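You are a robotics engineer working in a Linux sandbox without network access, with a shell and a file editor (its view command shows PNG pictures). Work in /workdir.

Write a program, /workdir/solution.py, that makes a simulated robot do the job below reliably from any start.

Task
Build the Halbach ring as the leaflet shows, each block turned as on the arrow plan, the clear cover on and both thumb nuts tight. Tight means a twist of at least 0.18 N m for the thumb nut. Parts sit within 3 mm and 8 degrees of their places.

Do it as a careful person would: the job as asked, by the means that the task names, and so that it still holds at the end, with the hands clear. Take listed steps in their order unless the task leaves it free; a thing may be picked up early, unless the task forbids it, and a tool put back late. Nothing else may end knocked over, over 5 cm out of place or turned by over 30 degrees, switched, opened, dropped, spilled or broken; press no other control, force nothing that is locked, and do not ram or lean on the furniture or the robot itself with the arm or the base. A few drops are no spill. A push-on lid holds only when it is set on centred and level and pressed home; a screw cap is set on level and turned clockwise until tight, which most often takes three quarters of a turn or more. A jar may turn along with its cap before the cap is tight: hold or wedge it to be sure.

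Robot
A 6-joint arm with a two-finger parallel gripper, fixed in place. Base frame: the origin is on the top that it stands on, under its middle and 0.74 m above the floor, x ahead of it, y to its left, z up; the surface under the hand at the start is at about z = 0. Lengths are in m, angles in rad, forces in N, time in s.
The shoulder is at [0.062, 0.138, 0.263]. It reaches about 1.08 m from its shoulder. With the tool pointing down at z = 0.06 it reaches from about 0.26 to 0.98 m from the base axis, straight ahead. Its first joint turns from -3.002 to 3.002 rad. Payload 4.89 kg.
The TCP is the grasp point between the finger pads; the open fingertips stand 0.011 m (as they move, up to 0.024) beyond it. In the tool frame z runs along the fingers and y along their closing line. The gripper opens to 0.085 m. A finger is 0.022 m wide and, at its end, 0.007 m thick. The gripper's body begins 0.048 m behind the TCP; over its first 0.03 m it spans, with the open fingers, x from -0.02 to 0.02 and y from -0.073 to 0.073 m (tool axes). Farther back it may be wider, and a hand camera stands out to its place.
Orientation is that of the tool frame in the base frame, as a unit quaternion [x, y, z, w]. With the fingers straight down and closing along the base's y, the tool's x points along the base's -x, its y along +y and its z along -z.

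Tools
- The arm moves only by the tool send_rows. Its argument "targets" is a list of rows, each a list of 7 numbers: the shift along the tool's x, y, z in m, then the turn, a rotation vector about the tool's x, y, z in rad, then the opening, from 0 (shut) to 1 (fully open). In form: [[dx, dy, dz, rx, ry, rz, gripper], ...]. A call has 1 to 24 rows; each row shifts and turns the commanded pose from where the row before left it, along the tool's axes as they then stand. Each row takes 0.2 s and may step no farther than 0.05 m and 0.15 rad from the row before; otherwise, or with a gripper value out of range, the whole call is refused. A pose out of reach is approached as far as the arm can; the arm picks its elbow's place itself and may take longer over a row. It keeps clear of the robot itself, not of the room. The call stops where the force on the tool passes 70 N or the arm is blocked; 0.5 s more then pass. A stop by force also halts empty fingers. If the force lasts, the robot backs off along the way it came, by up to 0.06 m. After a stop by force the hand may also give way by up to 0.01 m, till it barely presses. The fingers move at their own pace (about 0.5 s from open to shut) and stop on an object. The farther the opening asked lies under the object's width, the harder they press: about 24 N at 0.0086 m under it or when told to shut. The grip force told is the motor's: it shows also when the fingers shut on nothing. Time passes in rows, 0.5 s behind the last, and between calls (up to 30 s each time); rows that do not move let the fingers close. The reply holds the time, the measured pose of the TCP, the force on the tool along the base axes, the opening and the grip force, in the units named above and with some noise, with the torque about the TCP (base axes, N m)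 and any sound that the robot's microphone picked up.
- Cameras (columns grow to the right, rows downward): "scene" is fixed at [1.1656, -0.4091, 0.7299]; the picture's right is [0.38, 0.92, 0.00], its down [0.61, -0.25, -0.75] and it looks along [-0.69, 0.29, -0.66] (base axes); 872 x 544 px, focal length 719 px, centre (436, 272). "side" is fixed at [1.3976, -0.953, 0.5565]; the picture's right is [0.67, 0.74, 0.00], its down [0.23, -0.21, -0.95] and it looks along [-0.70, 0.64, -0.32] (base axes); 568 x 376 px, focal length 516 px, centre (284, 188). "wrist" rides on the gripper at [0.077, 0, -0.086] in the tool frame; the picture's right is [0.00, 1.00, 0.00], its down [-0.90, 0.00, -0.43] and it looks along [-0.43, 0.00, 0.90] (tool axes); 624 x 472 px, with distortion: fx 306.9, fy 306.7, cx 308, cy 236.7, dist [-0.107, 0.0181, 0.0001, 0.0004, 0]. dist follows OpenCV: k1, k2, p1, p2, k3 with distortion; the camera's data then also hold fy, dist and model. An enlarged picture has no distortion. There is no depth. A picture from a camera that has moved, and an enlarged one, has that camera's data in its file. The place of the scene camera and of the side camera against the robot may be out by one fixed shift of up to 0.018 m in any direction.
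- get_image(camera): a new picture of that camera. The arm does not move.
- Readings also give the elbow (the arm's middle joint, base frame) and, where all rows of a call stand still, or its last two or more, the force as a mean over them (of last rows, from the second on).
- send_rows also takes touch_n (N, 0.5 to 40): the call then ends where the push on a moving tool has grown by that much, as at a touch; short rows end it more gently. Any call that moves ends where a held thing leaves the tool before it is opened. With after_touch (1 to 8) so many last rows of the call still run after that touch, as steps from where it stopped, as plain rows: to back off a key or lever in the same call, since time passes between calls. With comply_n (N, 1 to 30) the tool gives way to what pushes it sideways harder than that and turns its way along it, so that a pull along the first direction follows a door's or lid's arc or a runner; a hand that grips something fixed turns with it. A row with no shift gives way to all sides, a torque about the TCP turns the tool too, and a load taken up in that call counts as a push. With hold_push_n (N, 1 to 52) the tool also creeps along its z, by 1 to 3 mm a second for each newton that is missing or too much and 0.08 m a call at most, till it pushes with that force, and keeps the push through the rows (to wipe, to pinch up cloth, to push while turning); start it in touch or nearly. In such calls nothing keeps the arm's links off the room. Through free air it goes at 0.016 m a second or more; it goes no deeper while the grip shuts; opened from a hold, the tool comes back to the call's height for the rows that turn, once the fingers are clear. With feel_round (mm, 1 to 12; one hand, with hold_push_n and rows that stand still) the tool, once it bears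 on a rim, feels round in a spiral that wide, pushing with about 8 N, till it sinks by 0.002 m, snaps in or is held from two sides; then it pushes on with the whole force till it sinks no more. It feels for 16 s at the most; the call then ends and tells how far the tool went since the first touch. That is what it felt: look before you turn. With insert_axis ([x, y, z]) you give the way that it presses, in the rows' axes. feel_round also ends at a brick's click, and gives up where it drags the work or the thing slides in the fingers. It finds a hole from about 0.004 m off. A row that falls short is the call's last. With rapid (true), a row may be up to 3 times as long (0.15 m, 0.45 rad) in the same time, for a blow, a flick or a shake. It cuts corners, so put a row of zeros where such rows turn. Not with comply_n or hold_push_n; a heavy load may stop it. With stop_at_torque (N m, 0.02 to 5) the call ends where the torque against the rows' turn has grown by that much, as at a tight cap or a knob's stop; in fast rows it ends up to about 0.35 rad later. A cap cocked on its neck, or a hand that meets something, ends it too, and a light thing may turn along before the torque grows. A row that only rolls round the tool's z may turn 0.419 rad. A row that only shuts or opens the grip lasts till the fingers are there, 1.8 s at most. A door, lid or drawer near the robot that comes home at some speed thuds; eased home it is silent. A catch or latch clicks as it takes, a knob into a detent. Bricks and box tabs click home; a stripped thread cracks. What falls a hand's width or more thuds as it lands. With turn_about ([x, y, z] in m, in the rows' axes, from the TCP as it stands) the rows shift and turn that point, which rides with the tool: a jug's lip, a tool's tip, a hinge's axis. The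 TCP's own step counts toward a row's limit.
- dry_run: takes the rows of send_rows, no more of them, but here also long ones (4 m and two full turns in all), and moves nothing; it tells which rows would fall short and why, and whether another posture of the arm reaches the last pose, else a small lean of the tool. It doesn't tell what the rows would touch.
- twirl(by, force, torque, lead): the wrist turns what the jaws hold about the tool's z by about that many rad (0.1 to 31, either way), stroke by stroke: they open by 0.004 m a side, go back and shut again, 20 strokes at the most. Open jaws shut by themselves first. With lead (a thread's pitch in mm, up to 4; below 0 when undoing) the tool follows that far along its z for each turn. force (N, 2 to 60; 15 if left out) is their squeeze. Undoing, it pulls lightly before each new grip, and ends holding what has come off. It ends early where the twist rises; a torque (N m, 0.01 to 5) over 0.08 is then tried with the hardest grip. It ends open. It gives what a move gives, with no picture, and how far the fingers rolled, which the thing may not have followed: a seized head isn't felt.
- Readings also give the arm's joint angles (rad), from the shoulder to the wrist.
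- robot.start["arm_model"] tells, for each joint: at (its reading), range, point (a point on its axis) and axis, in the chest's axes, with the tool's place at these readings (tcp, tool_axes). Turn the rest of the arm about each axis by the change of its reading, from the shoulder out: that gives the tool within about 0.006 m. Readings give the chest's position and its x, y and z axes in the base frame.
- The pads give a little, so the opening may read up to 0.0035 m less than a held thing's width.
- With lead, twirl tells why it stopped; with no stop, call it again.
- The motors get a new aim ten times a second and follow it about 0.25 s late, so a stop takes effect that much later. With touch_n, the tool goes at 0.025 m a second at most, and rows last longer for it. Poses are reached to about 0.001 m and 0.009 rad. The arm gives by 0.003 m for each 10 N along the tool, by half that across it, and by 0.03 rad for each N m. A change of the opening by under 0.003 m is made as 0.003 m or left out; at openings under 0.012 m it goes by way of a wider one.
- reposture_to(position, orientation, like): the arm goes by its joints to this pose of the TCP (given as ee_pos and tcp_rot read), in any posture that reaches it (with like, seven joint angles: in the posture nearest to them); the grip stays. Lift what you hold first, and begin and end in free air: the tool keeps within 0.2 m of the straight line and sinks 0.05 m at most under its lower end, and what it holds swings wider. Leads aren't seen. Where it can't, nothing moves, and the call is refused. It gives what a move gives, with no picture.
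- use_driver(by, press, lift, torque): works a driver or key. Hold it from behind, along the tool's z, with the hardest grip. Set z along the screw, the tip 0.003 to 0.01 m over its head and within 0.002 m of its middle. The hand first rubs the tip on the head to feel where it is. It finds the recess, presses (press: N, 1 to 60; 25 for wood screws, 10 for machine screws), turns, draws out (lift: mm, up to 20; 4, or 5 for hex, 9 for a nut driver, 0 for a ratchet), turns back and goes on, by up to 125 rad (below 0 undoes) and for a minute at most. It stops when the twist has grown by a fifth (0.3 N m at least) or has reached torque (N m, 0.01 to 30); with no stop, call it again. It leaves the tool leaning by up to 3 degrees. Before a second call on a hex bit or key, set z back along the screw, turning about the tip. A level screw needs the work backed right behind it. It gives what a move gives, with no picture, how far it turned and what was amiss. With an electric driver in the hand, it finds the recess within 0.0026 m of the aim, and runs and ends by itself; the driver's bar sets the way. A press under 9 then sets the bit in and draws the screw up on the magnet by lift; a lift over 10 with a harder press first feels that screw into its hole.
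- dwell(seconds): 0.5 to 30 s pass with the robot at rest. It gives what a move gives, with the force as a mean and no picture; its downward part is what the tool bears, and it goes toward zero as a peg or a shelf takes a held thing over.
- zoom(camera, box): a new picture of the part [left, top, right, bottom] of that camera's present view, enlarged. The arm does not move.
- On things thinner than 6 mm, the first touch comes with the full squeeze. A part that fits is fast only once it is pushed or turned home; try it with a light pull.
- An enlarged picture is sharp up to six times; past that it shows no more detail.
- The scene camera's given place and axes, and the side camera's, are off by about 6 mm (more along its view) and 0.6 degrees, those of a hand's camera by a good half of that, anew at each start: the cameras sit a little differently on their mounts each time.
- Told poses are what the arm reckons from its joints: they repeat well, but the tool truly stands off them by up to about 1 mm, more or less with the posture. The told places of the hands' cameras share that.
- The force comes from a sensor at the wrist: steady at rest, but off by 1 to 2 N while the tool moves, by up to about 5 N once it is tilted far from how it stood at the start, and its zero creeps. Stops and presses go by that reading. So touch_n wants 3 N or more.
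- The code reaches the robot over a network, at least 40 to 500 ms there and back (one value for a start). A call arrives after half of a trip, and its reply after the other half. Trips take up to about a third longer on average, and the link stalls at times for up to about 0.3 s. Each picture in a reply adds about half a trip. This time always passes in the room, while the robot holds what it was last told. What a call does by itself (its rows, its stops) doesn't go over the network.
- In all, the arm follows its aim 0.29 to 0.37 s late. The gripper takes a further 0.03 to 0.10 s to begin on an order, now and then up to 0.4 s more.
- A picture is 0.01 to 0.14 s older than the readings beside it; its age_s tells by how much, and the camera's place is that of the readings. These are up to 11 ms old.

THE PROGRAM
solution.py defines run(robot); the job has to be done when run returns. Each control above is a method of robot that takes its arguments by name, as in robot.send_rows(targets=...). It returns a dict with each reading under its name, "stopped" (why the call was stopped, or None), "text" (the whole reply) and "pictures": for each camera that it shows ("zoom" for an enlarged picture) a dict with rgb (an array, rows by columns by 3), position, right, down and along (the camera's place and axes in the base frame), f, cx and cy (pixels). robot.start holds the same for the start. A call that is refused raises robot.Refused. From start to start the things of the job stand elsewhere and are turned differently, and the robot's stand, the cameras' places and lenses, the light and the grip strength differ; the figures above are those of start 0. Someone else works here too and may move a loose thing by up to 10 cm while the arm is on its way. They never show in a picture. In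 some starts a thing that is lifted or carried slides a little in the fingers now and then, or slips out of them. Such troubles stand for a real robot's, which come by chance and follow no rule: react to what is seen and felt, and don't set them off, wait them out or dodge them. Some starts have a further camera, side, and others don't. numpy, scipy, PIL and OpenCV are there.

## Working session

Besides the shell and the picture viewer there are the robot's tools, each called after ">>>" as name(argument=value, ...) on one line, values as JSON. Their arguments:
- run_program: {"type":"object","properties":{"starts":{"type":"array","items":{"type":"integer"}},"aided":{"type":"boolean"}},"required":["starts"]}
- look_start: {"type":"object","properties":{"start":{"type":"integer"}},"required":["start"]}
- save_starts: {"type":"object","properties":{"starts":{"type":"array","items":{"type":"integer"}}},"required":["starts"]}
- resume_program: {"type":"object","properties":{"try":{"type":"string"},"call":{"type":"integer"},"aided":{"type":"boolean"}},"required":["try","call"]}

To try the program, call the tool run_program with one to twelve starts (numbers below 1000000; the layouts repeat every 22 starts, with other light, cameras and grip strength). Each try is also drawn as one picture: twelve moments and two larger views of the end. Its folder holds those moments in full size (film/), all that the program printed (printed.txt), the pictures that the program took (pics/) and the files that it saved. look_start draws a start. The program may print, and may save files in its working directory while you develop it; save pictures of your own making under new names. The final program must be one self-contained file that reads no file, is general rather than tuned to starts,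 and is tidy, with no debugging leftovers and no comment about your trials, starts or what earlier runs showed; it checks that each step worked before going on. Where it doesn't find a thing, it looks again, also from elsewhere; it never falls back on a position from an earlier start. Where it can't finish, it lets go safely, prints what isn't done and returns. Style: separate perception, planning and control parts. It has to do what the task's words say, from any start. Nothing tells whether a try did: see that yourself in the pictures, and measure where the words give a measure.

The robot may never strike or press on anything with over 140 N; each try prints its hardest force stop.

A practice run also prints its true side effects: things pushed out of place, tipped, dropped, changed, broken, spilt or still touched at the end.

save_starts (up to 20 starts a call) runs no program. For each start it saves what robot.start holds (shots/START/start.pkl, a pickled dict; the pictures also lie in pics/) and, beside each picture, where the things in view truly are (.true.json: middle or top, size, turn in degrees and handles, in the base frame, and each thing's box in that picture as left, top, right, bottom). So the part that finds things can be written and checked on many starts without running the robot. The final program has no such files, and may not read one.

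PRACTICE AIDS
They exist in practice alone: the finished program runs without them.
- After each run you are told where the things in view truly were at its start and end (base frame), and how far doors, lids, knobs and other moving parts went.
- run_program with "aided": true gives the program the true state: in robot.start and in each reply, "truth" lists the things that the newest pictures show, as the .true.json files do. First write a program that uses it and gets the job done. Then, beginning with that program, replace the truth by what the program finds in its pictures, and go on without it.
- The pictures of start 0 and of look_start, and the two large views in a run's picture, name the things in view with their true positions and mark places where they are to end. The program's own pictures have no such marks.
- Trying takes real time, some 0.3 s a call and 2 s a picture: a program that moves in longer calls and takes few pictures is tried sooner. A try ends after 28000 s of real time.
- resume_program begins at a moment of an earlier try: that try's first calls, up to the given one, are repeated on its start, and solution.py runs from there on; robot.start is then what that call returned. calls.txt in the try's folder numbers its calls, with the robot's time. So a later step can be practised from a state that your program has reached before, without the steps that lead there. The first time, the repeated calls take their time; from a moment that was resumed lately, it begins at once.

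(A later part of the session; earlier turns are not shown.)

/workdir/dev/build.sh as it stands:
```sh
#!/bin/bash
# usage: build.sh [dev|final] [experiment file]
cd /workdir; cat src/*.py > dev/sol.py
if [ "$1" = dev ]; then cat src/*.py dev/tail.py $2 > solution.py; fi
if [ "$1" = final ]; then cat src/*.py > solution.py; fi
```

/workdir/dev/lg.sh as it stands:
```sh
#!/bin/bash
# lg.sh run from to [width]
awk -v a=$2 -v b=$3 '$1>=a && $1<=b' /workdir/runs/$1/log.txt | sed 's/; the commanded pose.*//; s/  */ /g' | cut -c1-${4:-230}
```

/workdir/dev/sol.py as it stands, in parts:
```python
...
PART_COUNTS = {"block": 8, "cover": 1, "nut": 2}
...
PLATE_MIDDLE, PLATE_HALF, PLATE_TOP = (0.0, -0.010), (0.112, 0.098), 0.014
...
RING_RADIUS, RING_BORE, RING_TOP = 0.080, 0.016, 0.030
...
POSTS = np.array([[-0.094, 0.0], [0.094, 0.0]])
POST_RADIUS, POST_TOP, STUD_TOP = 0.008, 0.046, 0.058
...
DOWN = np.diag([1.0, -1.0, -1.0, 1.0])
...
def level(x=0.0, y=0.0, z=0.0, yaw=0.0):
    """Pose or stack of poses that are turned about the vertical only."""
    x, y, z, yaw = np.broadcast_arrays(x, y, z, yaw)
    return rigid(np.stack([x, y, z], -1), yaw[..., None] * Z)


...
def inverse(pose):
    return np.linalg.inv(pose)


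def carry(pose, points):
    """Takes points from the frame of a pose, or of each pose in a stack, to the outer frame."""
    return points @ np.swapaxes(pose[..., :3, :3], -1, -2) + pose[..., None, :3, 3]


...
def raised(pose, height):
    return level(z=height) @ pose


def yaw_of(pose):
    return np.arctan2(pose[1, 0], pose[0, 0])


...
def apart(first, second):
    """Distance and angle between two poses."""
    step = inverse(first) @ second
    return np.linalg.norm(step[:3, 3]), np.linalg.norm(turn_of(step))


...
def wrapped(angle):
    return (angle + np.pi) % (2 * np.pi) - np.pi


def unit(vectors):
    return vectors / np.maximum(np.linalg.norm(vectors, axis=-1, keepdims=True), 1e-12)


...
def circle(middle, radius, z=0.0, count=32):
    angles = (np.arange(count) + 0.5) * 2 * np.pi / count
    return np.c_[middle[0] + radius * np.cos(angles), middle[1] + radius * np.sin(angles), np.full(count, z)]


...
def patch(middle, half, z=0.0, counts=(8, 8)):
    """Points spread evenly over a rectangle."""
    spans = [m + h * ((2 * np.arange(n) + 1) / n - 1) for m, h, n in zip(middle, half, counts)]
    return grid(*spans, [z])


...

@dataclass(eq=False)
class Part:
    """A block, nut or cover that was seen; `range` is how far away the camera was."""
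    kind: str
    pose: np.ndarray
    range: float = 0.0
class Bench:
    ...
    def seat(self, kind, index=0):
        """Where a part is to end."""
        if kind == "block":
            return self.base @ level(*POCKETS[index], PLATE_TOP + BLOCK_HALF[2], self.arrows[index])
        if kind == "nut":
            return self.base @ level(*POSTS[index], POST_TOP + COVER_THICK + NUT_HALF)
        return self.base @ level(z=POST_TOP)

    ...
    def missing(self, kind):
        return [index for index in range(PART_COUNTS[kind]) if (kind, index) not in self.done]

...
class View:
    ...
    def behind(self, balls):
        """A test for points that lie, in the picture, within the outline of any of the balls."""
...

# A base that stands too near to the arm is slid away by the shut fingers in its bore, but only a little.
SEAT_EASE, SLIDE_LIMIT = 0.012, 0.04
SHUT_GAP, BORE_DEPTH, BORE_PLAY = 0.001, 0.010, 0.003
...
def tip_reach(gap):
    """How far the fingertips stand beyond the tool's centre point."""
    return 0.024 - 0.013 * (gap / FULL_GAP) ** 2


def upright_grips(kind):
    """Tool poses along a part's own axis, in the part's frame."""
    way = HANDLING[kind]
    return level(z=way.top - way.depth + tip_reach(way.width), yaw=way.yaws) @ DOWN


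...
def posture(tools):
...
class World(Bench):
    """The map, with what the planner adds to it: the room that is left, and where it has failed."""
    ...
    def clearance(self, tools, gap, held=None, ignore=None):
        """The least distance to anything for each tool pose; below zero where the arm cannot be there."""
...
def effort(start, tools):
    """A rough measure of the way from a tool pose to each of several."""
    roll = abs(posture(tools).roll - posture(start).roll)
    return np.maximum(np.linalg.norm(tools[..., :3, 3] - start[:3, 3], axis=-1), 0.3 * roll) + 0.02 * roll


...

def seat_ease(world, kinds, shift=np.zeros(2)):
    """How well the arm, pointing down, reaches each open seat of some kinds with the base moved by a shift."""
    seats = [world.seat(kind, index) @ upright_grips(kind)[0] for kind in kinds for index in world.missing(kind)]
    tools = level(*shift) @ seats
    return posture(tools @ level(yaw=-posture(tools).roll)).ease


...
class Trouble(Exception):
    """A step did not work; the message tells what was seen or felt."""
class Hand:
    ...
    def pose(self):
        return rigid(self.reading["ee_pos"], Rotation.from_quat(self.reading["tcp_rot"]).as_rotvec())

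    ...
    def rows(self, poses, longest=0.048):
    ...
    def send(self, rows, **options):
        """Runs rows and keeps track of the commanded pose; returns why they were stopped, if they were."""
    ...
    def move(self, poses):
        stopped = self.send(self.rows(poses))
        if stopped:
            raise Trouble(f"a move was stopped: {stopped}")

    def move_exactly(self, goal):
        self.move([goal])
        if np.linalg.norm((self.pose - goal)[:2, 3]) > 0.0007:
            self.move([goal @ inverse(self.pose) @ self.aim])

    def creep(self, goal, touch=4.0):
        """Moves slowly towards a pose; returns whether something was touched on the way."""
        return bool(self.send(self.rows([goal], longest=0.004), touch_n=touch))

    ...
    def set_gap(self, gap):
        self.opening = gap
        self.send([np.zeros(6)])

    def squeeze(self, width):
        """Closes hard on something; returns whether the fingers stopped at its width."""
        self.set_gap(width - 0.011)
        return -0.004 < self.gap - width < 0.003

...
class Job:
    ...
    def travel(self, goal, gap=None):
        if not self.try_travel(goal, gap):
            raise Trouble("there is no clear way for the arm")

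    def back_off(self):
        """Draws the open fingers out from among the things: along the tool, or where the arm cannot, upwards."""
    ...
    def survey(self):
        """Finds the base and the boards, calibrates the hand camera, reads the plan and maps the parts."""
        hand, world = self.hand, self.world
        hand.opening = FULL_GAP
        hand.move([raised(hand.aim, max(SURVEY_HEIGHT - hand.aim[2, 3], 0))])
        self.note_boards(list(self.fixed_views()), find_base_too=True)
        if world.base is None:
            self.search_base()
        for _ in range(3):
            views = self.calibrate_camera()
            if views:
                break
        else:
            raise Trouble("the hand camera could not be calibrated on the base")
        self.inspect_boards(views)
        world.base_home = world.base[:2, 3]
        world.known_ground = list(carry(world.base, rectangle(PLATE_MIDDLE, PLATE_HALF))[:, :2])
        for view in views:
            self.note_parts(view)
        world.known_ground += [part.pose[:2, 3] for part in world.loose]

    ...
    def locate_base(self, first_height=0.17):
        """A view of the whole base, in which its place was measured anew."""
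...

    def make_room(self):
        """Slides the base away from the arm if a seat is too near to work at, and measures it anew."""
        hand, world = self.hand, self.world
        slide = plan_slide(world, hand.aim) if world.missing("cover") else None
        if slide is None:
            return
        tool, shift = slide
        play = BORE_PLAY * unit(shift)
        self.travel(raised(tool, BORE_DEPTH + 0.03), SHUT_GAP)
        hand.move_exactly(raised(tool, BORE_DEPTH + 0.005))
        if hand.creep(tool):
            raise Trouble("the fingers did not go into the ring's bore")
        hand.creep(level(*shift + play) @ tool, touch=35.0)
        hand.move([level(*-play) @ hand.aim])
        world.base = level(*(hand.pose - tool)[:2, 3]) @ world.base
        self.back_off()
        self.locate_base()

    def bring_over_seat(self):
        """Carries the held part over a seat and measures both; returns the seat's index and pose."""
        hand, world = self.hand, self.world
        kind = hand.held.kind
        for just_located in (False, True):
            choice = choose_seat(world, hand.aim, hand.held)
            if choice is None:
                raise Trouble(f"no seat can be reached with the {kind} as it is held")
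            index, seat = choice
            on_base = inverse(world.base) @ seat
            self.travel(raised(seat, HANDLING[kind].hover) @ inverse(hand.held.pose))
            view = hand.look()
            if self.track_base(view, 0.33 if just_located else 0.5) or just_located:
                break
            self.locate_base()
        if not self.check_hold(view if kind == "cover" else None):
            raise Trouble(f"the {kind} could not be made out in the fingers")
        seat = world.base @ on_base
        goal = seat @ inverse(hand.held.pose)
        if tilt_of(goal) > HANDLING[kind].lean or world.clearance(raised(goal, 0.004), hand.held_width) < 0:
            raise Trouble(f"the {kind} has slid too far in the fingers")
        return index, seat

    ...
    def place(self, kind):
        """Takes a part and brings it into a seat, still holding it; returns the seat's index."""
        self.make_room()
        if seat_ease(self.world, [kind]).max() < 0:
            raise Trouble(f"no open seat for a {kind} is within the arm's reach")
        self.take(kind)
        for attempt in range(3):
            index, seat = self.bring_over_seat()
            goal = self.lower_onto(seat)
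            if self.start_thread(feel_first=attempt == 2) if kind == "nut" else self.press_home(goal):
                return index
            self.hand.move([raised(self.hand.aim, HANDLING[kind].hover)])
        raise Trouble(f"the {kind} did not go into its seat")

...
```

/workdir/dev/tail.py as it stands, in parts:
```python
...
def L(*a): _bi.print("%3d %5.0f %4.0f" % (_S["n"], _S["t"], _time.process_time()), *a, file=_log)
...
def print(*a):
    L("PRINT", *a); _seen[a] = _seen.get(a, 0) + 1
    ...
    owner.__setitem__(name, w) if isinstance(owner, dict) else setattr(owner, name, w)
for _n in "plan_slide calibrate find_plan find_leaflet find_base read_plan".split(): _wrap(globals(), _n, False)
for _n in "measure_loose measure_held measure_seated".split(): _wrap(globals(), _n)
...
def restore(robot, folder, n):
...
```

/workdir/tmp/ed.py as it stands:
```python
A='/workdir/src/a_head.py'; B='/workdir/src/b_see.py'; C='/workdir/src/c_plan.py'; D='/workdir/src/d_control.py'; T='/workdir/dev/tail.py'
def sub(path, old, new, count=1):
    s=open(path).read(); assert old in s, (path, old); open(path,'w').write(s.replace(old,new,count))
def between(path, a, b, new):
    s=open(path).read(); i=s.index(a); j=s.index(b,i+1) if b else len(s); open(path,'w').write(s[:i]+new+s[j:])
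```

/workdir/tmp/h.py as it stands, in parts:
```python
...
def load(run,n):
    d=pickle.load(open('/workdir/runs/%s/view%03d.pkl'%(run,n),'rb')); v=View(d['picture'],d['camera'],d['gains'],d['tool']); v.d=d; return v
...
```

```bash
cd /workdir; dev/lg.sh $(ls runs | tail -1) 0 999 150
```

```text
 35 0 1 rise 0.0 0.001 0.0016
 36 58 1 send_rows 24 {'touch_n': 18.0} [381.2 132. 43.3] q7 -1.56 F [0.0, -0.1, 0.1] Tz 0.0 gap 0.0 35.5 stopped in row 9: the force on the tool chan
 37 59 1 send_rows 20 {'touch_n': 18.0} [382.4 132.9 43.8] q7 -1.56 F [-0.1, -0.2, 0.1] Tz 0.0 gap 0.0 35.5 stopped in row 6: the force on the tool ch
 38 61 1 send_rows 19 {'touch_n': 18.0} [383.5 133. 43.5] q7 -1.55 F [-0.1, 0.4, 0.6] Tz 0.0 gap 0.0 35.5 stopped in row 6: the force on the tool chan
 39 63 1 send_rows 19 {'touch_n': 18.0} [384.8 133.9 43.7] q7 -1.55 F [0.1, 0.0, 0.6] Tz 0.0 gap 0.0 35.6 stopped in row 6: the force on the tool chan
 40 65 1 send_rows 18 {'touch_n': 18.0} [385.7 135.2 43.9] q7 -1.55 F [0.3, 0.3, 0.5] Tz -0.01 gap 0.0 34.9 stopped in row 6: the force on the tool ch
 41 67 1 send_rows 17 {'touch_n': 18.0} [387. 135.2 44.5] q7 -1.55 F [-0.4, -0.4, 0.2] Tz 0.0 gap 0.0 35.8 stopped in row 6: the force on the tool cha
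 42 68 1 send_rows 1 [384.2 133.4 43.2] q7 -1.56 F [0.5, 0.0, 0.2] Tz 0.0 gap 0.0 35.5 
 42 68 1 rise 0.0 0.001 0.0016
 43 72 1 send_rows 24 {'touch_n': 18.0} [373.9 124.3 46.4] q7 -1.59 F [0.2, 0.2, 0.6] Tz 0.0 gap 0.0 35.5 stopped in row 15: the force on the tool cha
 44 74 1 send_rows 15 {'touch_n': 18.0} [370.2 121.5 46.5] q7 -1.60 F [0.3, 0.3, 0.1] Tz 0.01 gap 0.0 35.2 stopped in row 8: the force on the tool cha
 45 77 1 send_rows 12 {'touch_n': 18.0} [367.1 119.3 46. ] q7 -1.60 F [0.2, -0.2, 0.0] Tz 0.02 gap 0.0 35.7 stopped in row 7: the force on the tool ch
 46 79 1 send_rows 10 {'touch_n': 18.0} [363. 116.8 45.4] q7 -1.61 F [0.3, -0.1, 0.0] Tz 0.0 gap 0.0 35.4 stopped in row 9: the force on the tool chan
 47 82 1 send_rows 7 {'touch_n': 18.0} [359.9 114.3 45.9] q7 -1.62 F [10.6, 9.3, 8.0] Tz -0.14 gap 0.0 35.0 
 48 83 1 send_rows 1 [360. 114.3 45.9] q7 -1.62 F [7.5, 2.1, 6.7] Tz -0.04 gap 0.0 35.7 
 48 83 1 rise 0.0 0.012 0.0016
 49 84 1 send_rows 1 [361.1 114.1 46.9] q7 -1.62 F [3.3, -0.1, 0.3] Tz -0.02 gap 0.0125 0.1 
 50 88 1 send_rows 24 {'touch_n': 18.0} [370. 124.6 42.9] q7 -1.59 F [-3.1, 0.1, 2.9] Tz 0.03 gap 0.0125 0.1 stopped in row 17: the force on the tool 
 51 90 1 send_rows 14 {'touch_n': 18.0} [372.1 125.2 42.8] q7 -1.58 F [-3.3, -0.3, 1.8] Tz 0.01 gap 0.0129 0.1 stopped in row 6: the force on the tool
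 52 92 1 send_rows 13 {'touch_n': 18.0} [373.4 126.2 43.1] q7 -1.58 F [-3.2, -0.5, 3.4] Tz 0.01 gap 0.0125 0.1 stopped in row 6: the force on the tool
 53 95 1 send_rows 12 {'touch_n': 18.0} [376.1 127.3 42.9] q7 -1.58 F [-3.2, -0.7, 4.6] Tz 0.03 gap 0.0125 0.0 stopped in row 7: the force on the tool
 54 97 1 send_rows 10 {'touch_n': 18.0} [379.2 129.7 44. ] q7 -1.57 F [-3.1, 0.4, 4.5] Tz 0.04 gap 0.0129 0.0 stopped in row 7: the force on the tool 
 55 99 1 send_rows 8 {'touch_n': 18.0} [380.1 130.4 43.9] q7 -1.57 F [-2.9, -0.1, 3.2] Tz 0.0 gap 0.0129 0.0 stopped in row 6: the force on the tool c
 56 100 1 send_rows 1 [377.7 128.7 43.1] q7 -1.57 F [-3.1, 2.2, 1.7] Tz 0.03 gap 0.0125 0.0 
 56 100 1 rise 0.0 0.012 0.0016
 57 104 1 send_rows 24 {'touch_n': 18.0} [365. 117.5 45. ] q7 -1.61 F [2.7, 0.3, 4.4] Tz 0.0 gap 0.0129 0.2 stopped in row 18: the force on the tool c
 58 107 1 send_rows 13 {'touch_n': 18.0} [363. 115.5 45.1] q7 -1.61 F [3.1, 0.0, 1.9] Tz 0.01 gap 0.0129 0.1 stopped in row 7: the force on the tool c
 59 109 1 send_rows 12 {'touch_n': 18.0} [361.3 114.8 44. ] q7 -1.62 F [3.7, 0.3, 2.6] Tz -0.02 gap 0.0129 0.1 stopped in row 7: the force on the tool
 60 111 1 send_rows 10 {'touch_n': 18.0} [358.2 112.6 46.3] q7 -1.64 F [2.4, -0.3, 4.3] Tz 0.01 gap 0.0129 0.0 stopped in row 8: the force on the tool
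 61 114 1 send_rows 8 {'touch_n': 18.0} [355.2 111.2 46.3] q7 -1.64 F [2.1, 1.0, 4.2] Tz 0.0 gap 0.0129 0.1 stopped in row 8: the force on the tool ch
 62 116 1 send_rows 6 {'touch_n': 18.0} [354.7 110.5 45.9] q7 -1.64 F [2.0, 0.8, 3.6] Tz -0.02 gap 0.0129 0.1 stopped in row 6: the force on the tool 
 63 117 1 send_rows 1 [357.5 111.7 45.8] q7 -1.62 F [2.4, -2.7, 3.5] Tz 0.01 gap 0.0125 0.1 
 63 117 1 rise 0.0 0.012 0.004
 64 119 1 send_rows 10 {'touch_n': 18.0} [367.7 121. 43.6] q7 -1.59 F [-2.9, 0.2, 2.2] Tz 0.02 gap 0.0125 0.0 stopped in row 7: the force on the tool 
 65 120 1 send_rows 6 {'touch_n': 18.0} [370.1 123. 43.1] q7 -1.59 F [-2.8, -0.3, 2.8] Tz 0.01 gap 0.0125 0.0 stopped in row 4: the force on the tool 
 66 122 1 send_rows 6 {'touch_n': 18.0} [373.1 125.5 44.3] q7 -1.59 F [-2.4, 1.5, 4.7] Tz 0.02 gap 0.0129 0.1 stopped in row 4: the force on the tool 
 67 124 1 send_rows 5 {'touch_n': 18.0} [375. 126. 44.5] q7 -1.58 F [-2.8, 0.4, 4.5] Tz 0.0 gap 0.0129 0.0 stopped in row 4: the force on the tool cha
 68 125 1 send_rows 4 {'touch_n': 18.0} [377.1 127.6 44.8] q7 -1.57 F [-2.5, 0.6, 4.4] Tz 0.0 gap 0.0129 0.1 stopped in row 3: the force on the tool c
 69 127 1 send_rows 4 {'touch_n': 18.0} [378.6 127.9 44.8] q7 -1.58 F [-2.2, 1.0, 5.6] Tz -0.01 gap 0.0129 0.1 stopped in row 4: the force on the tool
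 70 128 1 send_rows 1 [375.6 126.6 43.9] q7 -1.58 F [-2.6, 1.8, 3.1] Tz 0.04 gap 0.0125 0.0 
 70 128 1 rise 0.0 0.012 0.004
 71 130 1 send_rows 10 {'touch_n': 18.0} [365.6 118.2 45. ] q7 -1.61 F [2.1, -0.5, 5.7] Tz 0.0 gap 0.0129 0.0 stopped in row 7: the force on the tool 
 72 132 1 send_rows 7 {'touch_n': 18.0} [363.1 115.9 45.3] q7 -1.62 F [3.0, -0.8, 3.0] Tz -0.01 gap 0.0129 0.1 stopped in row 4: the force on the tool
 73 133 1 send_rows 6 {'touch_n': 18.0} [362. 115.3 44.7] q7 -1.61 F [3.0, -0.4, 1.1] Tz -0.01 gap 0.0129 0.0 stopped in row 4: the force on the tool 
 74 135 1 send_rows 5 {'touch_n': 18.0} [356.6 111.2 44.8] q7 -1.64 F [2.1, 0.0, 1.8] Tz -0.01 gap 0.0129 0.0 stopped in row 5: the force on the tool 
 75 137 1 send_rows 4 {'touch_n': 18.0} [354.2 109.7 44.5] q7 -1.63 F [2.4, 1.1, 2.4] Tz -0.02 gap 0.0129 0.1 stopped in row 4: the force on the tool 
 76 138 1 send_rows 3 {'touch_n': 18.0} [353. 108.2 44. ] q7 -1.65 F [2.7, 0.1, 7.1] Tz -0.02 gap 0.0129 0.0 stopped in row 3: the force on the tool c
 77 140 1 send_rows 1 [354.8 110.4 43. ] q7 -1.64 F [3.4, 0.3, 3.8] Tz -0.02 gap 0.0129 0.0 
 77 140 1 exit
```

```bash
cd /workdir; cat > dev/x_drag.py <<'E'


def experiment(robot):
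    job = restore(robot, "044_start42", 35)
    hand, world = job.hand, job.world
    job.back_off()
    d = np.array([0.028, 0.021])
    for mode, rise, longest in [("bore", 0.010, 0.004)] * 4 + [("bore", 0.010, 0.002)] * 4 + [("post", 0.0, 0.004)] * 4 + [("post", 0.002, 0.004)] * 2:
        L("MODE", mode, rise, longest)
        if mode == "bore":
            tool = world.base @ level(z=RING_TOP - 0.014 + tip_reach(SHUT_GAP), yaw=np.pi / 2) @ DOWN
            job.travel(raised(tool, 0.045), SHUT_GAP)
        else:
            tool = world.base @ level(*POSTS[0], 0.033 + tip_reach(0.016), yaw=0) @ DOWN
            tool = min([tool, tool @ level(yaw=np.pi)], key=lambda t: abs(posture(t).roll))
            job.travel(raised(tool, 0.045), 0.03)
        hand.move_exactly(raised(tool, 0.02))
        if hand.creep(tool): L("touched")
        if mode == "post": hand.squeeze(0.016)
        goal = level(*d, rise) @ hand.aim
        stops = 0
        for _ in range(4):
            if not hand.send(hand.rows([goal], longest=longest), touch_n=28.0): break
            stops += 1
        if mode == "bore": hand.move([level(*-0.003 * unit(d)) @ hand.aim])
        else: hand.set_gap(0.03)
        before = world.base
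        world.base = level(*(hand.pose - tool)[:2, 3]) @ world.base
        job.back_off()
        job.locate_base()
        L("RESULT", mode, rise, longest, "stops", stops, "moved", (world.base - before)[:2, 3] * 1000, "turn", np.degrees(wrapped(yaw_of(world.base) - yaw_of(before))))
        d = -d
    raise SystemExit
E
dev/build.sh dev dev/x_drag.py
```

```text
(no output)
```

>>> resume_program(try="044_start42", call=35)

```text
start 42: the program ran to its end; ended at 270 s after 172 calls; force stops 0; side effects: none; picture: runs/047_start42/film.png
truly, at the start (base frame, m): ring base middle [0.377, 0.138, 0.029], turned 179.0 degrees; arrow block middle [0.709, 0.161, 0.016], turned -54.0 degrees; arrow block middle [0.657, 0.359, 0.016], turned 166.0 degrees; arrow block middle [0.58, 0.404, 0.016], turned -65.0 degrees; arrow block middle [0.458, 0.355, 0.016], turned -51.0 degrees; arrow block middle [0.57, 0.065, 0.016], turned -62.0 degrees; arrow block middle [0.585, 0.192, 0.016], turned 105.0 degrees; arrow block middle [0.592, 0.33, 0.016], turned 156.0 degrees; arrow block middle [0.766, 0.221, 0.016], turned 131.0 degrees; clear cover middle [0.3, -0.131, 0.014], turned -45.0 degrees; thumb nut middle [0.169, 0.089, 0.008], turned 123.0 degrees; thumb nut middle [0.167, -0.27, 0.008], turned 138.0 degrees; leaflet middle [0.472, -0.315, 0.133], turned -141.0 degrees; arrow plan middle [0.794, 0.046, 0.133], turned -139.0 degrees
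truly, at the end (base frame, m): ring base middle [0.361, 0.141, 0.029], turned -176.0 degrees; arrow block middle [0.709, 0.161, 0.016], turned -54.0 degrees; arrow block middle [0.657, 0.359, 0.016], turned 166.0 degrees; arrow block middle [0.58, 0.404, 0.016], turned -65.0 degrees; arrow block middle [0.458, 0.355, 0.016], turned -51.0 degrees; arrow block middle [0.57, 0.065, 0.016], turned -62.0 degrees; arrow block middle [0.585, 0.192, 0.016], turned 105.0 degrees; arrow block middle [0.592, 0.33, 0.016], turned 156.0 degrees; arrow block middle [0.766, 0.221, 0.016], turned 131.0 degrees; clear cover middle [0.3, -0.131, 0.014], turned -45.0 degrees; thumb nut middle [0.169, 0.089, 0.008], turned 123.0 degrees; thumb nut middle [0.167, -0.27, 0.008], turned 138.0 degrees; arrow plan middle [0.794, 0.046, 0.133], turned -139.0 degrees
```

```bash
cd /workdir; grep -E "RESULT|touched|passed|Error|Trouble" runs/$(ls runs | tail -1)/log.txt | cut -c1-200
```

```text
 49    70    1 RESULT bore 0.01 0.004 stops 1 moved [15.27 14.65] turn 0.3772856189931189
 61    84    1 RESULT bore 0.01 0.004 stops 0 moved [-16.07 -13.52] turn 0.24470188095453774
 73    98    1 RESULT bore 0.01 0.004 stops 1 moved [16.04 13.73] turn 0.3528545181641281
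 84   110    1 RESULT bore 0.01 0.004 stops 0 moved [-15.18 -13.42] turn 0.09462220393276499
 96   127    2 RESULT bore 0.01 0.002 stops 1 moved [15.39 14.48] turn 0.2907808911698067
107   141    2 RESULT bore 0.01 0.002 stops 0 moved [-15.69 -13.07] turn -0.13489417868219303
122   162    2 RESULT bore 0.01 0.002 stops 3 moved [15.04 14.37] turn 0.5299003118880206
133   176    3 RESULT bore 0.01 0.002 stops 0 moved [-16.44 -13.49] turn 0.11341020354060538
145   193    3 RESULT post 0.0 0.004 stops 0 moved [21.2  11.34] turn 6.158514817405455
157   208    3 RESULT post 0.0 0.004 stops 0 moved [-26.07 -10.73] turn -4.874094208560148
171   225    3 RESULT post 0.0 0.004 stops 1 moved [20.05  9.66] turn 5.581258300132453
183   240    4 RESULT post 0.0 0.004 stops 0 moved [-26.03 -11.53] turn -4.799936358354173
195   255    4 RESULT post 0.002 0.004 stops 0 moved [23.1  12.02] turn 6.065840980091378
207   270    4 RESULT post 0.002 0.004 stops 0 moved [-25.9  -11.67] turn -4.673227856275218
```

```bash
cd /workdir/tmp; cat > e51.py <<'E'
from ed import *
between(C, '# A base that stands too near', '\n\n\n@dataclass\nclass Handling', '''# A base that stands too near to the arm is towed away by one of its posts, but only a little.
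SEAT_EASE, TOW_LIMIT, TOW_TURN_LIMIT, POST_GAP = 0.01, 0.04, 0.25, 0.03''')
between(C, 'def seat_ease(', '@dataclass\nclass Grasp:', '''def seat_ease(world, kinds, base):
    """How well the arm, pointing down, reaches each open seat of some kinds with the base in a given pose."""
    tools = base @ inverse(world.base) @ [
        world.seat(kind, index) @ upright_grips(kind)[0] for kind in kinds for index in world.missing(kind)]
    return posture(tools @ level(yaw=-posture(tools).roll)).ease


def towed(base, post, shift):
    """Where the base comes to stand if one post is drawn along by a shift and the other trails behind."""
    local = shift @ base[:2, :2]
    return base @ level(*post + local, 0, np.arctan(local[1] / (2 * post[0] + local[0]))) @ level(*-post)


def plan_tow(world, start):
    """A post, a tool pose round it and a shift that bring the seats within easy reach; None if nothing is gained."""
    if not world.missing("cover") or seat_ease(world, PART_COUNTS, world.base).min() > SEAT_EASE:
        return None
    plate = patch(PLATE_MIDDLE, np.add(PLATE_HALF, 0.007), 0.003, (17, 15))
    surroundings = world.surroundings()

    def cost(base):
        distance, angle = apart(world.base_home, base)
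        room = min(prism.distance(carry(base, plate)).min() for prism in surroundings)
        barred = distance > TOW_LIMIT or angle > TOW_TURN_LIMIT or room < 0.004
        return barred + 3 * max(2 * SEAT_EASE - seat_ease(world, PART_COUNTS, base).min(), 0) + max(0.025 - room, 0)

    shifts = np.concatenate([circle((0, 0), length, count=20)[:, :2] for length in np.arange(2, 10) * 0.005])
    options = [(cost(towed(world.base, post, shift)) + np.linalg.norm(shift), post, shift)
               for post in POSTS for shift in shifts]
    to_beat = min(cost(world.base), 1.0)
    for rating, post, shift in sorted(options, key=lambda option: option[0]):
        if rating >= to_beat:
            break
        tools = world.base @ level(*post, RING_TOP + 0.003 + tip_reach(2 * POST_RADIUS), (0, np.pi)) @ DOWN
        room = np.minimum(world.clearance(tools, POST_GAP), world.clearance(level(*shift, 0.03) @ tools, POST_GAP))
        if room.max() > 0:
            return post, tools[np.where(room > 0, effort(start, tools), np.inf).argmin()], shift
    return None


''')
sub(D, "world.base_home = world.base[:2, 3]", "world.base_home = world.base")
between(D, '    def make_room(self):', '    def bring_over_seat(self):', '''    def make_room(self):
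        """Tows the base away from the arm if a seat is too near to work at, and measures it anew."""
        hand, world = self.hand, self.world
        tow = plan_tow(world, hand.aim)
        if tow is None:
            return
        post, tool, shift = tow
        self.travel(raised(tool, 0.04), POST_GAP)
        if hand.creep(tool) or not hand.squeeze(2 * POST_RADIUS):
            raise Trouble("the fingers did not get round the base's post")
        for _ in range(5):
            if not hand.creep(level(*shift, 0.002) @ tool, touch=28.0):
                break
        world.base = towed(world.base, post, (hand.pose - tool)[:2, 3])
        hand.set_gap(POST_GAP)
        self.back_off()
        self.locate_base()

''')
sub(D, "seat_ease(self.world, [kind]).max()", "seat_ease(self.world, [kind], self.world.base).max()")
sub(T, '"plan_slide calibrate', '"plan_tow calibrate')
E
python3 e51.py; cd ..; dev/build.sh dev; cat > tmp/q3.py <<'E'
import sys, pickle, time
sys.path.insert(0,'/workdir/dev')
from sol import *
np.set_printoptions(suppress=True, precision=4, linewidth=200)
f=open('/workdir/runs/037_start108/states.pkl','rb')
while True:
    k,st=pickle.load(f)
    if k==32: break
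w=World(); w.__dict__.update(st['world']); w.loose=[Part(**p) for p in st['world']['loose']]
b0=w.base
for yaw in (0,0.5,1.0,1.57,2.1,2.6,3.3):
  for dr in (0,-0.012):
    w.base=level(dr,0)@b0@level(yaw=yaw); w.base_home=w.base
    out=[f"yaw {yaw} dr {dr} ease {seat_ease(w,PART_COUNTS,w.base).min():.4f}"]
    for it in range(3):
        t=time.time(); r=plan_tow(w,st['hand']['aim']); t=time.time()-t
        if r is None: out.append(f"none {t:.1f}s"); break
        w.base=towed(w.base,r[0],r[2]*0.9)
        out.append(f"post {r[0][0]} shift {r[2]*1000} {t:.1f}s -> ease {seat_ease(w,PART_COUNTS,w.base).min():.4f} moved {np.array(apart(w.base_home,w.base))}")
    print(" | ".join(out))
E
python3 tmp/q3.py
```

```text
yaw 0 dr 0 ease -0.0192 | post -0.094 shift [39.5075  6.2574] 1.6s -> ease 0.0139 moved [0.0356 0.0292] | none 0.0s
yaw 0 dr -0.012 ease -0.0300 | post -0.094 shift [39.5075  6.2574] 1.6s -> ease 0.0026 moved [0.0356 0.0292] | none 1.5s
yaw 0.5 dr 0 ease -0.0298 | post -0.094 shift [35.6403 18.1596] 1.5s -> ease 0.0081 moved [0.036  0.0006] | post 0.094 shift [ 7.0711 -7.0711] 1.7s -> ease 0.0121 moved [0.0389 0.0457] | none 0.0s
yaw 0.5 dr -0.012 ease -0.0415 | post -0.094 shift [35.6403 18.1596] 1.6s -> ease -0.0038 moved [0.036  0.0006] | post -0.094 shift [-1.5643  9.8769] 1.5s -> ease -0.0006 moved [0.0391 0.0442] | none 1.5s
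yaw 1.0 dr 0 ease -0.0081 | post -0.094 shift [24.7487 24.7487] 1.6s -> ease 0.0166 moved [0.0312 0.0271] | none 0.0s
yaw 1.0 dr -0.012 ease -0.0206 | post -0.094 shift [28.2843 28.2843] 1.7s -> ease 0.0081 moved [0.0356 0.0303] | post 0.094 shift [13.3651 -6.8099] 1.6s -> ease 0.0187 moved [0.0385 0.0413] | none 0.0s
yaw 1.57 dr 0 ease 0.0088 | post 0.094 shift [10.6066 10.6066] 1.6s -> ease 0.0176 moved [0.0106 0.0521] | none 0.0s
yaw 1.57 dr -0.012 ease -0.0037 | post -0.094 shift [24.7487 24.7487] 1.4s -> ease 0.0162 moved [0.0263 0.1025] | none 0.0s
yaw 2.1 dr 0 ease 0.0043 | post 0.094 shift [24.6922  3.9109] 1.5s -> ease 0.0191 moved [0.0138 0.1077] | none 0.0s
yaw 2.1 dr -0.012 ease -0.0081 | post 0.094 shift [39.5075  6.2574] 1.5s -> ease 0.0166 moved [0.0227 0.1675] | none 0.0s
yaw 2.6 dr 0 ease 0.0048 | post -0.094 shift [19.7538  3.1287] 1.5s -> ease 0.0189 moved [0.0144 0.0682] | none 0.0s
yaw 2.6 dr -0.012 ease -0.0073 | post 0.094 shift [34.5691  5.4752] 1.6s -> ease 0.0174 moved [0.0267 0.0983] | none 0.0s
yaw 3.3 dr 0 ease -0.0260 | post 0.094 shift [39.5075  6.2574] 1.6s -> ease 0.0101 moved [0.036  0.0039] | none 0.0s
yaw 3.3 dr -0.012 ease -0.0372 | post 0.094 shift [39.5075  6.2574] 1.5s -> ease -0.0013 moved [0.036  0.0039] | post 0.094 shift [ 4.5399 -8.9101] 1.5s -> ease 0.0018 moved [0.0392 0.0406] | none 1.6s
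```

>>> run_program(starts=[108,42,64,86,20], aided=true)

```text
start 108: the program ran to its end; ended at 543 s after 397 calls; force stops 0; side effects: none; picture: runs/048_start108/film.png
truly, at the start (base frame, m): ring base middle [0.377, 0.138, 0.029], turned 179.0 degrees; arrow block middle [0.709, 0.161, 0.016], turned -54.0 degrees; arrow block middle [0.657, 0.359, 0.016], turned 166.0 degrees; arrow block middle [0.58, 0.404, 0.016], turned -65.0 degrees; arrow block middle [0.458, 0.355, 0.016], turned -51.0 degrees; arrow block middle [0.57, 0.065, 0.016], turned -62.0 degrees; arrow block middle [0.585, 0.192, 0.016], turned 105.0 degrees; arrow block middle [0.592, 0.33, 0.016], turned 156.0 degrees; arrow block middle [0.766, 0.221, 0.016], turned 131.0 degrees; clear cover middle [0.3, -0.131, 0.014], turned -45.0 degrees; thumb nut middle [0.169, 0.089, 0.008], turned 123.0 degrees; thumb nut middle [0.167, -0.27, 0.008], turned 138.0 degrees; leaflet middle [0.472, -0.315, 0.133], turned -141.0 degrees
truly, at the end (base frame, m): ring base middle [0.408, 0.141, 0.029], turned -179.0 degrees; arrow block middle [0.464, 0.132, 0.03], turned 1.0 degrees; arrow block middle [0.369, 0.091, 0.03], turned 91.0 degrees; arrow block middle [0.41, 0.075, 0.03], turned -179.0 degrees; arrow block middle [0.368, 0.169, 0.03], turned -89.0 degrees; arrow block middle [0.449, 0.092, 0.03], turned -89.0 degrees; arrow block middle [0.447, 0.171, 0.03], turned 91.0 degrees; arrow block middle [0.407, 0.187, 0.03], turned -179.0 degrees; arrow block middle [0.353, 0.129, 0.03], turned 1.0 degrees; clear cover middle [0.408, 0.131, 0.06], turned 1.0 degrees; thumb nut middle [0.502, 0.133, 0.059], turned -170.0 degrees; thumb nut middle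 [0.314, 0.129, 0.059], turned 27.0 degrees; arrow plan middle [0.794, 0.046, 0.133], turned -139.0 degrees
1x The ring is built and both nuts are tight.
JUDGE blocks ok 8/8 worst [1.3 0. ] cover [0.2] nuts [(0.4, 0.059), (0.4, 0.059)]

start 42: the program ran to its end; ended at 658 s after 431 calls; force stops 2, the hardest at 70 N; side effects: none; picture: runs/048_start42/film.png
truly, at the start (base frame, m): ring base middle [0.377, 0.138, 0.029], turned 179.0 degrees; arrow block middle [0.709, 0.161, 0.016], turned -54.0 degrees; arrow block middle [0.657, 0.359, 0.016], turned 166.0 degrees; arrow block middle [0.58, 0.404, 0.016], turned -65.0 degrees; arrow block middle [0.458, 0.355, 0.016], turned -51.0 degrees; arrow block middle [0.57, 0.065, 0.016], turned -62.0 degrees; arrow block middle [0.585, 0.192, 0.016], turned 105.0 degrees; arrow block middle [0.592, 0.33, 0.016], turned 156.0 degrees; arrow block middle [0.766, 0.221, 0.016], turned 131.0 degrees; clear cover middle [0.3, -0.131, 0.014], turned -45.0 degrees; thumb nut middle [0.169, 0.089, 0.008], turned 123.0 degrees; thumb nut middle [0.167, -0.27, 0.008], turned 138.0 degrees; leaflet middle [0.472, -0.315, 0.133], turned -141.0 degrees; arrow plan middle [0.794, 0.046, 0.133], turned -139.0 degrees
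truly, at the end (base frame, m): ring base middle [0.402, 0.148, 0.029], turned 179.0 degrees; arrow block middle [0.362, 0.099, 0.03], turned 89.0 degrees; arrow block middle [0.458, 0.138, 0.03], turned -1.0 degrees; arrow block middle [0.401, 0.082, 0.03], turned 179.0 degrees; arrow block middle [0.363, 0.178, 0.03], turned -91.0 degrees; arrow block middle [0.441, 0.099, 0.03], turned -91.0 degrees; arrow block middle [0.442, 0.178, 0.03], turned 89.0 degrees; arrow block middle [0.402, 0.194, 0.03], turned 179.0 degrees; arrow block middle [0.346, 0.139, 0.03], turned -1.0 degrees; clear cover middle [0.403, 0.138, 0.06], turned 0.0 degrees; thumb nut middle [0.308, 0.139, 0.059], turned -107.0 degrees; thumb nut middle [0.496, 0.137, 0.059], turned 178.0 degrees; arrow plan middle [0.794, 0.046, 0.133], turned -139.0 degrees
1x a turn was stopped: stopped in row 1: the force on the tool passed its limit at 70 N (the readings are from after the stop); the commanded pose is now the measured one. | 1x The ring is built and both nuts are tight.
JUDGE blocks ok 8/8 worst [1.3 0. ] cover [1.2] nuts [(0.7, 0.059), (0.7, 0.059)]

start 64: the program ran to its end; ended at 699 s after 526 calls; force stops 1, the hardest at 70 N; side effects: none; picture: runs/048_start64/film.png
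truly, at the start (base frame, m): ring base middle [0.377, 0.138, 0.029], turned 179.0 degrees; arrow block middle [0.709, 0.161, 0.016], turned -54.0 degrees; arrow block middle [0.657, 0.359, 0.016], turned 166.0 degrees; arrow block middle [0.58, 0.404, 0.016], turned -65.0 degrees; arrow block middle [0.458, 0.355, 0.016], turned -51.0 degrees; arrow block middle [0.57, 0.065, 0.016], turned -62.0 degrees; arrow block middle [0.585, 0.192, 0.016], turned 105.0 degrees; arrow block middle [0.592, 0.33, 0.016], turned 156.0 degrees; arrow block middle [0.766, 0.221, 0.016], turned 131.0 degrees; clear cover middle [0.3, -0.131, 0.014], turned -45.0 degrees; thumb nut middle [0.169, 0.089, 0.008], turned 123.0 degrees; thumb nut middle [0.167, -0.27, 0.008], turned 138.0 degrees
truly, at the end (base frame, m): ring base middle [0.413, 0.141, 0.029], turned 178.0 degrees; arrow block middle [0.371, 0.093, 0.03], turned 88.0 degrees; arrow block middle [0.468, 0.128, 0.03], turned -3.0 degrees; arrow block middle [0.41, 0.075, 0.03], turned 178.0 degrees; arrow block middle [0.375, 0.172, 0.03], turned -92.0 degrees; arrow block middle [0.45, 0.09, 0.03], turned -92.0 degrees; arrow block middle [0.454, 0.168, 0.03], turned 88.0 degrees; arrow block middle [0.414, 0.187, 0.03], turned 178.0 degrees; arrow block middle [0.356, 0.134, 0.03], turned -3.0 degrees; clear cover middle [0.413, 0.131, 0.06], turned -3.0 degrees; thumb nut middle [0.506, 0.127, 0.059], turned -146.0 degrees; thumb nut middle [0.318, 0.135, 0.059], turned 33.0 degrees; arrow plan middle [0.794, 0.046, 0.133], turned -139.0 degrees
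1x the block has slid too far in the fingers. | 1x the block slipped out of the fingers. | 1x the nut slipped out of the fingers. | 1x The ring is built and both nuts are tight.
JUDGE blocks ok 8/8 worst [1.3 1. ] cover [0.3] nuts [(0.9, 0.059), (1.0, 0.059)]

start 86: the program ran to its end; ended at 724 s after 415 calls; force stops 0; side effects: none; picture: runs/048_start86/film.png
truly, at the start (base frame, m): ring base middle [0.377, 0.138, 0.029], turned 179.0 degrees; arrow block middle [0.709, 0.161, 0.016], turned -53.0 degrees; arrow block middle [0.657, 0.359, 0.016], turned 166.0 degrees; arrow block middle [0.58, 0.404, 0.016], turned -65.0 degrees; arrow block middle [0.458, 0.355, 0.016], turned -51.0 degrees; arrow block middle [0.57, 0.065, 0.016], turned -62.0 degrees; arrow block middle [0.585, 0.192, 0.016], turned 105.0 degrees; arrow block middle [0.592, 0.33, 0.016], turned 156.0 degrees; arrow block middle [0.766, 0.221, 0.016], turned 131.0 degrees; clear cover middle [0.301, -0.131, 0.014], turned -45.0 degrees; thumb nut middle [0.169, 0.089, 0.008], turned 123.0 degrees; thumb nut middle [0.167, -0.27, 0.008], turned 138.0 degrees; arrow plan middle [0.794, 0.046, 0.133], turned -139.0 degrees
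truly, at the end (base frame, m): ring base middle [0.409, 0.144, 0.029], turned -178.0 degrees; arrow block middle [0.371, 0.094, 0.03], turned 92.0 degrees; arrow block middle [0.353, 0.133, 0.03], turned 1.0 degrees; arrow block middle [0.41, 0.078, 0.03], turned -178.0 degrees; arrow block middle [0.369, 0.173, 0.03], turned -88.0 degrees; arrow block middle [0.449, 0.096, 0.03], turned -88.0 degrees; arrow block middle [0.447, 0.175, 0.03], turned 91.0 degrees; arrow block middle [0.407, 0.19, 0.03], turned -179.0 degrees; arrow block middle [0.464, 0.136, 0.03], turned 2.0 degrees; clear cover middle [0.409, 0.135, 0.06], turned 2.0 degrees; thumb nut middle [0.503, 0.137, 0.059], turned 174.0 degrees; thumb nut middle [0.315, 0.132, 0.059], turned -140.0 degrees; arrow plan middle [0.794, 0.046, 0.133], turned -139.0 degrees
1x The ring is built and both nuts are tight.
JUDGE blocks ok 8/8 worst [1.3 1. ] cover [1.1] nuts [(0.4, 0.059), (1.3, 0.059)]

start 20: the program ran to its end; ended at 572 s after 395 calls; force stops 1, the hardest at 70 N; side effects: none; picture: runs/048_start20/film.png
truly, at the start (base frame, m): ring base middle [0.377, 0.138, 0.029], turned 179.0 degrees; arrow block middle [0.709, 0.161, 0.016], turned -54.0 degrees; arrow block middle [0.657, 0.359, 0.016], turned 166.0 degrees; arrow block middle [0.58, 0.404, 0.016], turned -65.0 degrees; arrow block middle [0.458, 0.355, 0.016], turned -51.0 degrees; arrow block middle [0.57, 0.065, 0.016], turned -62.0 degrees; arrow block middle [0.585, 0.192, 0.016], turned 105.0 degrees; arrow block middle [0.592, 0.33, 0.016], turned 156.0 degrees; arrow block middle [0.766, 0.221, 0.016], turned 131.0 degrees; clear cover middle [0.3, -0.131, 0.014], turned -45.0 degrees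; thumb nut middle [0.169, 0.089, 0.008], turned 123.0 degrees; thumb nut middle [0.167, -0.27, 0.008], turned 138.0 degrees
truly, at the end (base frame, m): ring base middle [0.411, 0.144, 0.029], turned 180.0 degrees; arrow block middle [0.371, 0.095, 0.03], turned 90.0 degrees; arrow block middle [0.467, 0.133, 0.03], turned 0.0 degrees; arrow block middle [0.411, 0.078, 0.03], turned 180.0 degrees; arrow block middle [0.371, 0.174, 0.03], turned -90.0 degrees; arrow block middle [0.45, 0.095, 0.03], turned -90.0 degrees; arrow block middle [0.451, 0.173, 0.03], turned 90.0 degrees; arrow block middle [0.411, 0.19, 0.03], turned 179.0 degrees; arrow block middle [0.355, 0.135, 0.03], turned 0.0 degrees; clear cover middle [0.411, 0.134, 0.06], turned 0.0 degrees; thumb nut middle [0.505, 0.134, 0.059], turned 147.0 degrees; thumb nut middle [0.317, 0.135, 0.059], turned -151.0 degrees; arrow plan middle [0.794, 0.046, 0.133], turned -139.0 degrees
1x The ring is built and both nuts are tight.
JUDGE blocks ok 8/8 worst [1. 1.] cover [0.0] nuts [(0.0, 0.059), (1.0, 0.059)]
```

```bash
cd /workdir; for r in 048_start42 048_start64 048_start20; do echo == $r; grep -n "touch_n': 28" runs/$r/log.txt | sed 's/  */ /g' | cut -c1-170; for n in $(grep "send_rows.*passed its" runs/$r/log.txt | awk '{print $1}'); do echo "-- $n"; dev/lg.sh $r $((n-3)) $((n+1)) 200 | grep send_rows; done; done
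```

```text
== 048_start42
88: 36 60 13 send_rows 11 {'touch_n': 28.0} [474.9 124.4 55.4] q7 0.02 F [8.0, 1.3, 0.5] Tz -0.05 gap 0.016 43.8 stopped in row 4: the force on the tool changed by as muc
89: 37 62 13 send_rows 9 {'touch_n': 28.0} [505. 129.4 55.7] q7 0.04 F [-5.1, 0.1, -9.2] Tz 0.03 gap 0.016 43.5 
192:106 144 17 send_rows 3 {'touch_n': 28.0} [315.4 130.9 55.7] q7 0.01 F [0.7, -1.1, -1.7] Tz -0.2 gap 0.016 43.6 stopped in row 3: the force on the tool changed by as m
193:107 146 17 send_rows 3 {'touch_n': 28.0} [319.2 135.7 55.2] q7 0.03 F [-5.9, -0.9, -8.6] Tz 0.05 gap 0.016 43.0 
-- 333
330 491 36 send_rows 1 [318.6 136.6 77.9] q7 -2.83 F [-0.1, 0.0, 0.9] Tz 0.01 gap 0.0357 0.0 
331 492 36 send_rows 1 [318.2 136. 77.3] q7 -2.82 F [4.4, -0.2, -6.6] Tz -0.09 gap 0.0258 43.5 
332 493 36 send_rows 24 {'stop_at_torque': 0.195} [317.2 136.5 76. ] q7 -2.77 F [0.0, -1.7, -3.7] Tz -0.2 gap 0.0255 43.9 stopped in row 3: the torque grew by the amount asked
333 496 36 send_rows 17 [314.3 136.1 77.4] q7 -2.77 F [-5.8, -0.6, 0.9] Tz -0.28 gap 0.0251 42.9 stopped in row 1: the force on the tool passed its limit at 70 N (the readings are from af 
334 499 36 send_rows 1 [310.5 136.8 74.4] q7 -2.75 F [0.2, -0.1, 1.2] Tz 0.0 gap 0.035 0.0 stopped in row 1: the force on the tool passed its limit at 70 N (the readings are from af 
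-- 334
331 492 36 send_rows 1 [318.2 136. 77.3] q7 -2.82 F [4.4, -0.2, -6.6] Tz -0.09 gap 0.0258 43.5 
332 493 36 send_rows 24 {'stop_at_torque': 0.195} [317.2 136.5 76. ] q7 -2.77 F [0.0, -1.7, -3.7] Tz -0.2 gap 0.0255 43.9 stopped in row 3: the torque grew by the amount asked
333 496 36 send_rows 17 [314.3 136.1 77.4] q7 -2.77 F [-5.8, -0.6, 0.9] Tz -0.28 gap 0.0251 42.9 stopped in row 1: the force on the tool passed its limit at 70 N (the readings are from af 
334 499 36 send_rows 1 [310.5 136.8 74.4] q7 -2.75 F [0.2, -0.1, 1.2] Tz 0.0 gap 0.035 0.0 stopped in row 1: the force on the tool passed its limit at 70 N (the readings are from af 
== 048_start64
86: 35 59 13 send_rows 10 {'touch_n': 28.0} [505.8 132.6 56.3] q7 0.01 F [-9.3, -0.3, 0.3] Tz 0.01 gap 0.0161 22.7 
131: 65 90 15 send_rows 4 {'touch_n': 28.0} [506.5 126.9 55.9] q7 -0.04 F [-8.5, 2.5, -4.0] Tz 0.05 gap 0.0161 23.0 
387:235 280 26 send_rows 3 {'touch_n': 28.0} [318.7 135.3 55.8] q7 0.01 F [-5.9, -1.7, -2.8] Tz 0.0 gap 0.0161 22.6 
-- 165
162 189 20 send_rows 1 [371.7 88.3 113. ] q7 -0.15 F [-0.2, -0.2, 0.0] Tz 0.0 gap 0.02 23.1 
163 190 20 send_rows 1 [371.5 88.3 77.3] q7 -0.15 F [-0.1, 0.0, 0.1] Tz 0.02 gap 0.02 22.1 
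164 191 20 send_rows 6 {'touch_n': 4.0} [371.5 88.1 73.3] q7 -0.15 F [0.3, 0.3, -0.7] Tz 0.0 gap 0.02 22.9 stopped in row 3: the force on the tool changed by as much as was asked; the commanded pos 
165 200 20 send_rows 5 {'hold_push_n': 8, 'feel_round': 3} [370.3 88.1 54. ] q7 -0.15 F [6.3, 0.8, 3.0] Tz 0.01 gap 0.02 23.0 stopped in row 5: the force on the tool passed its limit at 70 N (the read
166 201 20 send_rows 1 [370.9 87.9 53.7] q7 -0.15 F [0.4, 0.3, 0.0] Tz 0.0 gap 0.0291 0.1 
== 048_start20
86: 35 58 11 send_rows 10 {'touch_n': 28.0} [507.3 133.2 55.8] q7 0.02 F [-8.3, 0.0, -0.3] Tz -0.03 gap 0.0161 29.3 
131: 65 91 14 send_rows 3 {'touch_n': 28.0} [318.1 134.3 57.1] q7 -0.02 F [-5.7, -1.2, -7.0] Tz -0.01 gap 0.0161 28.5 
-- 165
162 201 18 send_rows 1 [370.6 94.9 112.9] q7 -0.12 F [0.3, -0.1, -0.5] Tz 0.02 gap 0.0201 28.7 
163 202 18 send_rows 1 [370.9 94.9 78.3] q7 -0.12 F [0.3, -0.4, -0.2] Tz 0.05 gap 0.0201 28.7 
164 204 18 send_rows 6 {'touch_n': 4.0} [371.5 94.7 72. ] q7 -0.12 F [0.3, -0.1, -0.6] Tz -0.02 gap 0.0201 28.8 stopped in row 4: the force on the tool changed by as much as was asked; the commanded p
165 211 18 send_rows 5 {'hold_push_n': 8, 'feel_round': 3} [371.6 95.2 54.6] q7 -0.12 F [0.3, -0.9, -1.5] Tz 0.01 gap 0.0201 28.6 stopped in row 5: the force on the tool passed its limit at 70 N (the 
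166 213 18 send_rows 1 [371.4 95.2 54.1] q7 -0.12 F [0.2, -0.5, 0.3] Tz 0.02 gap 0.0288 0.1 
```

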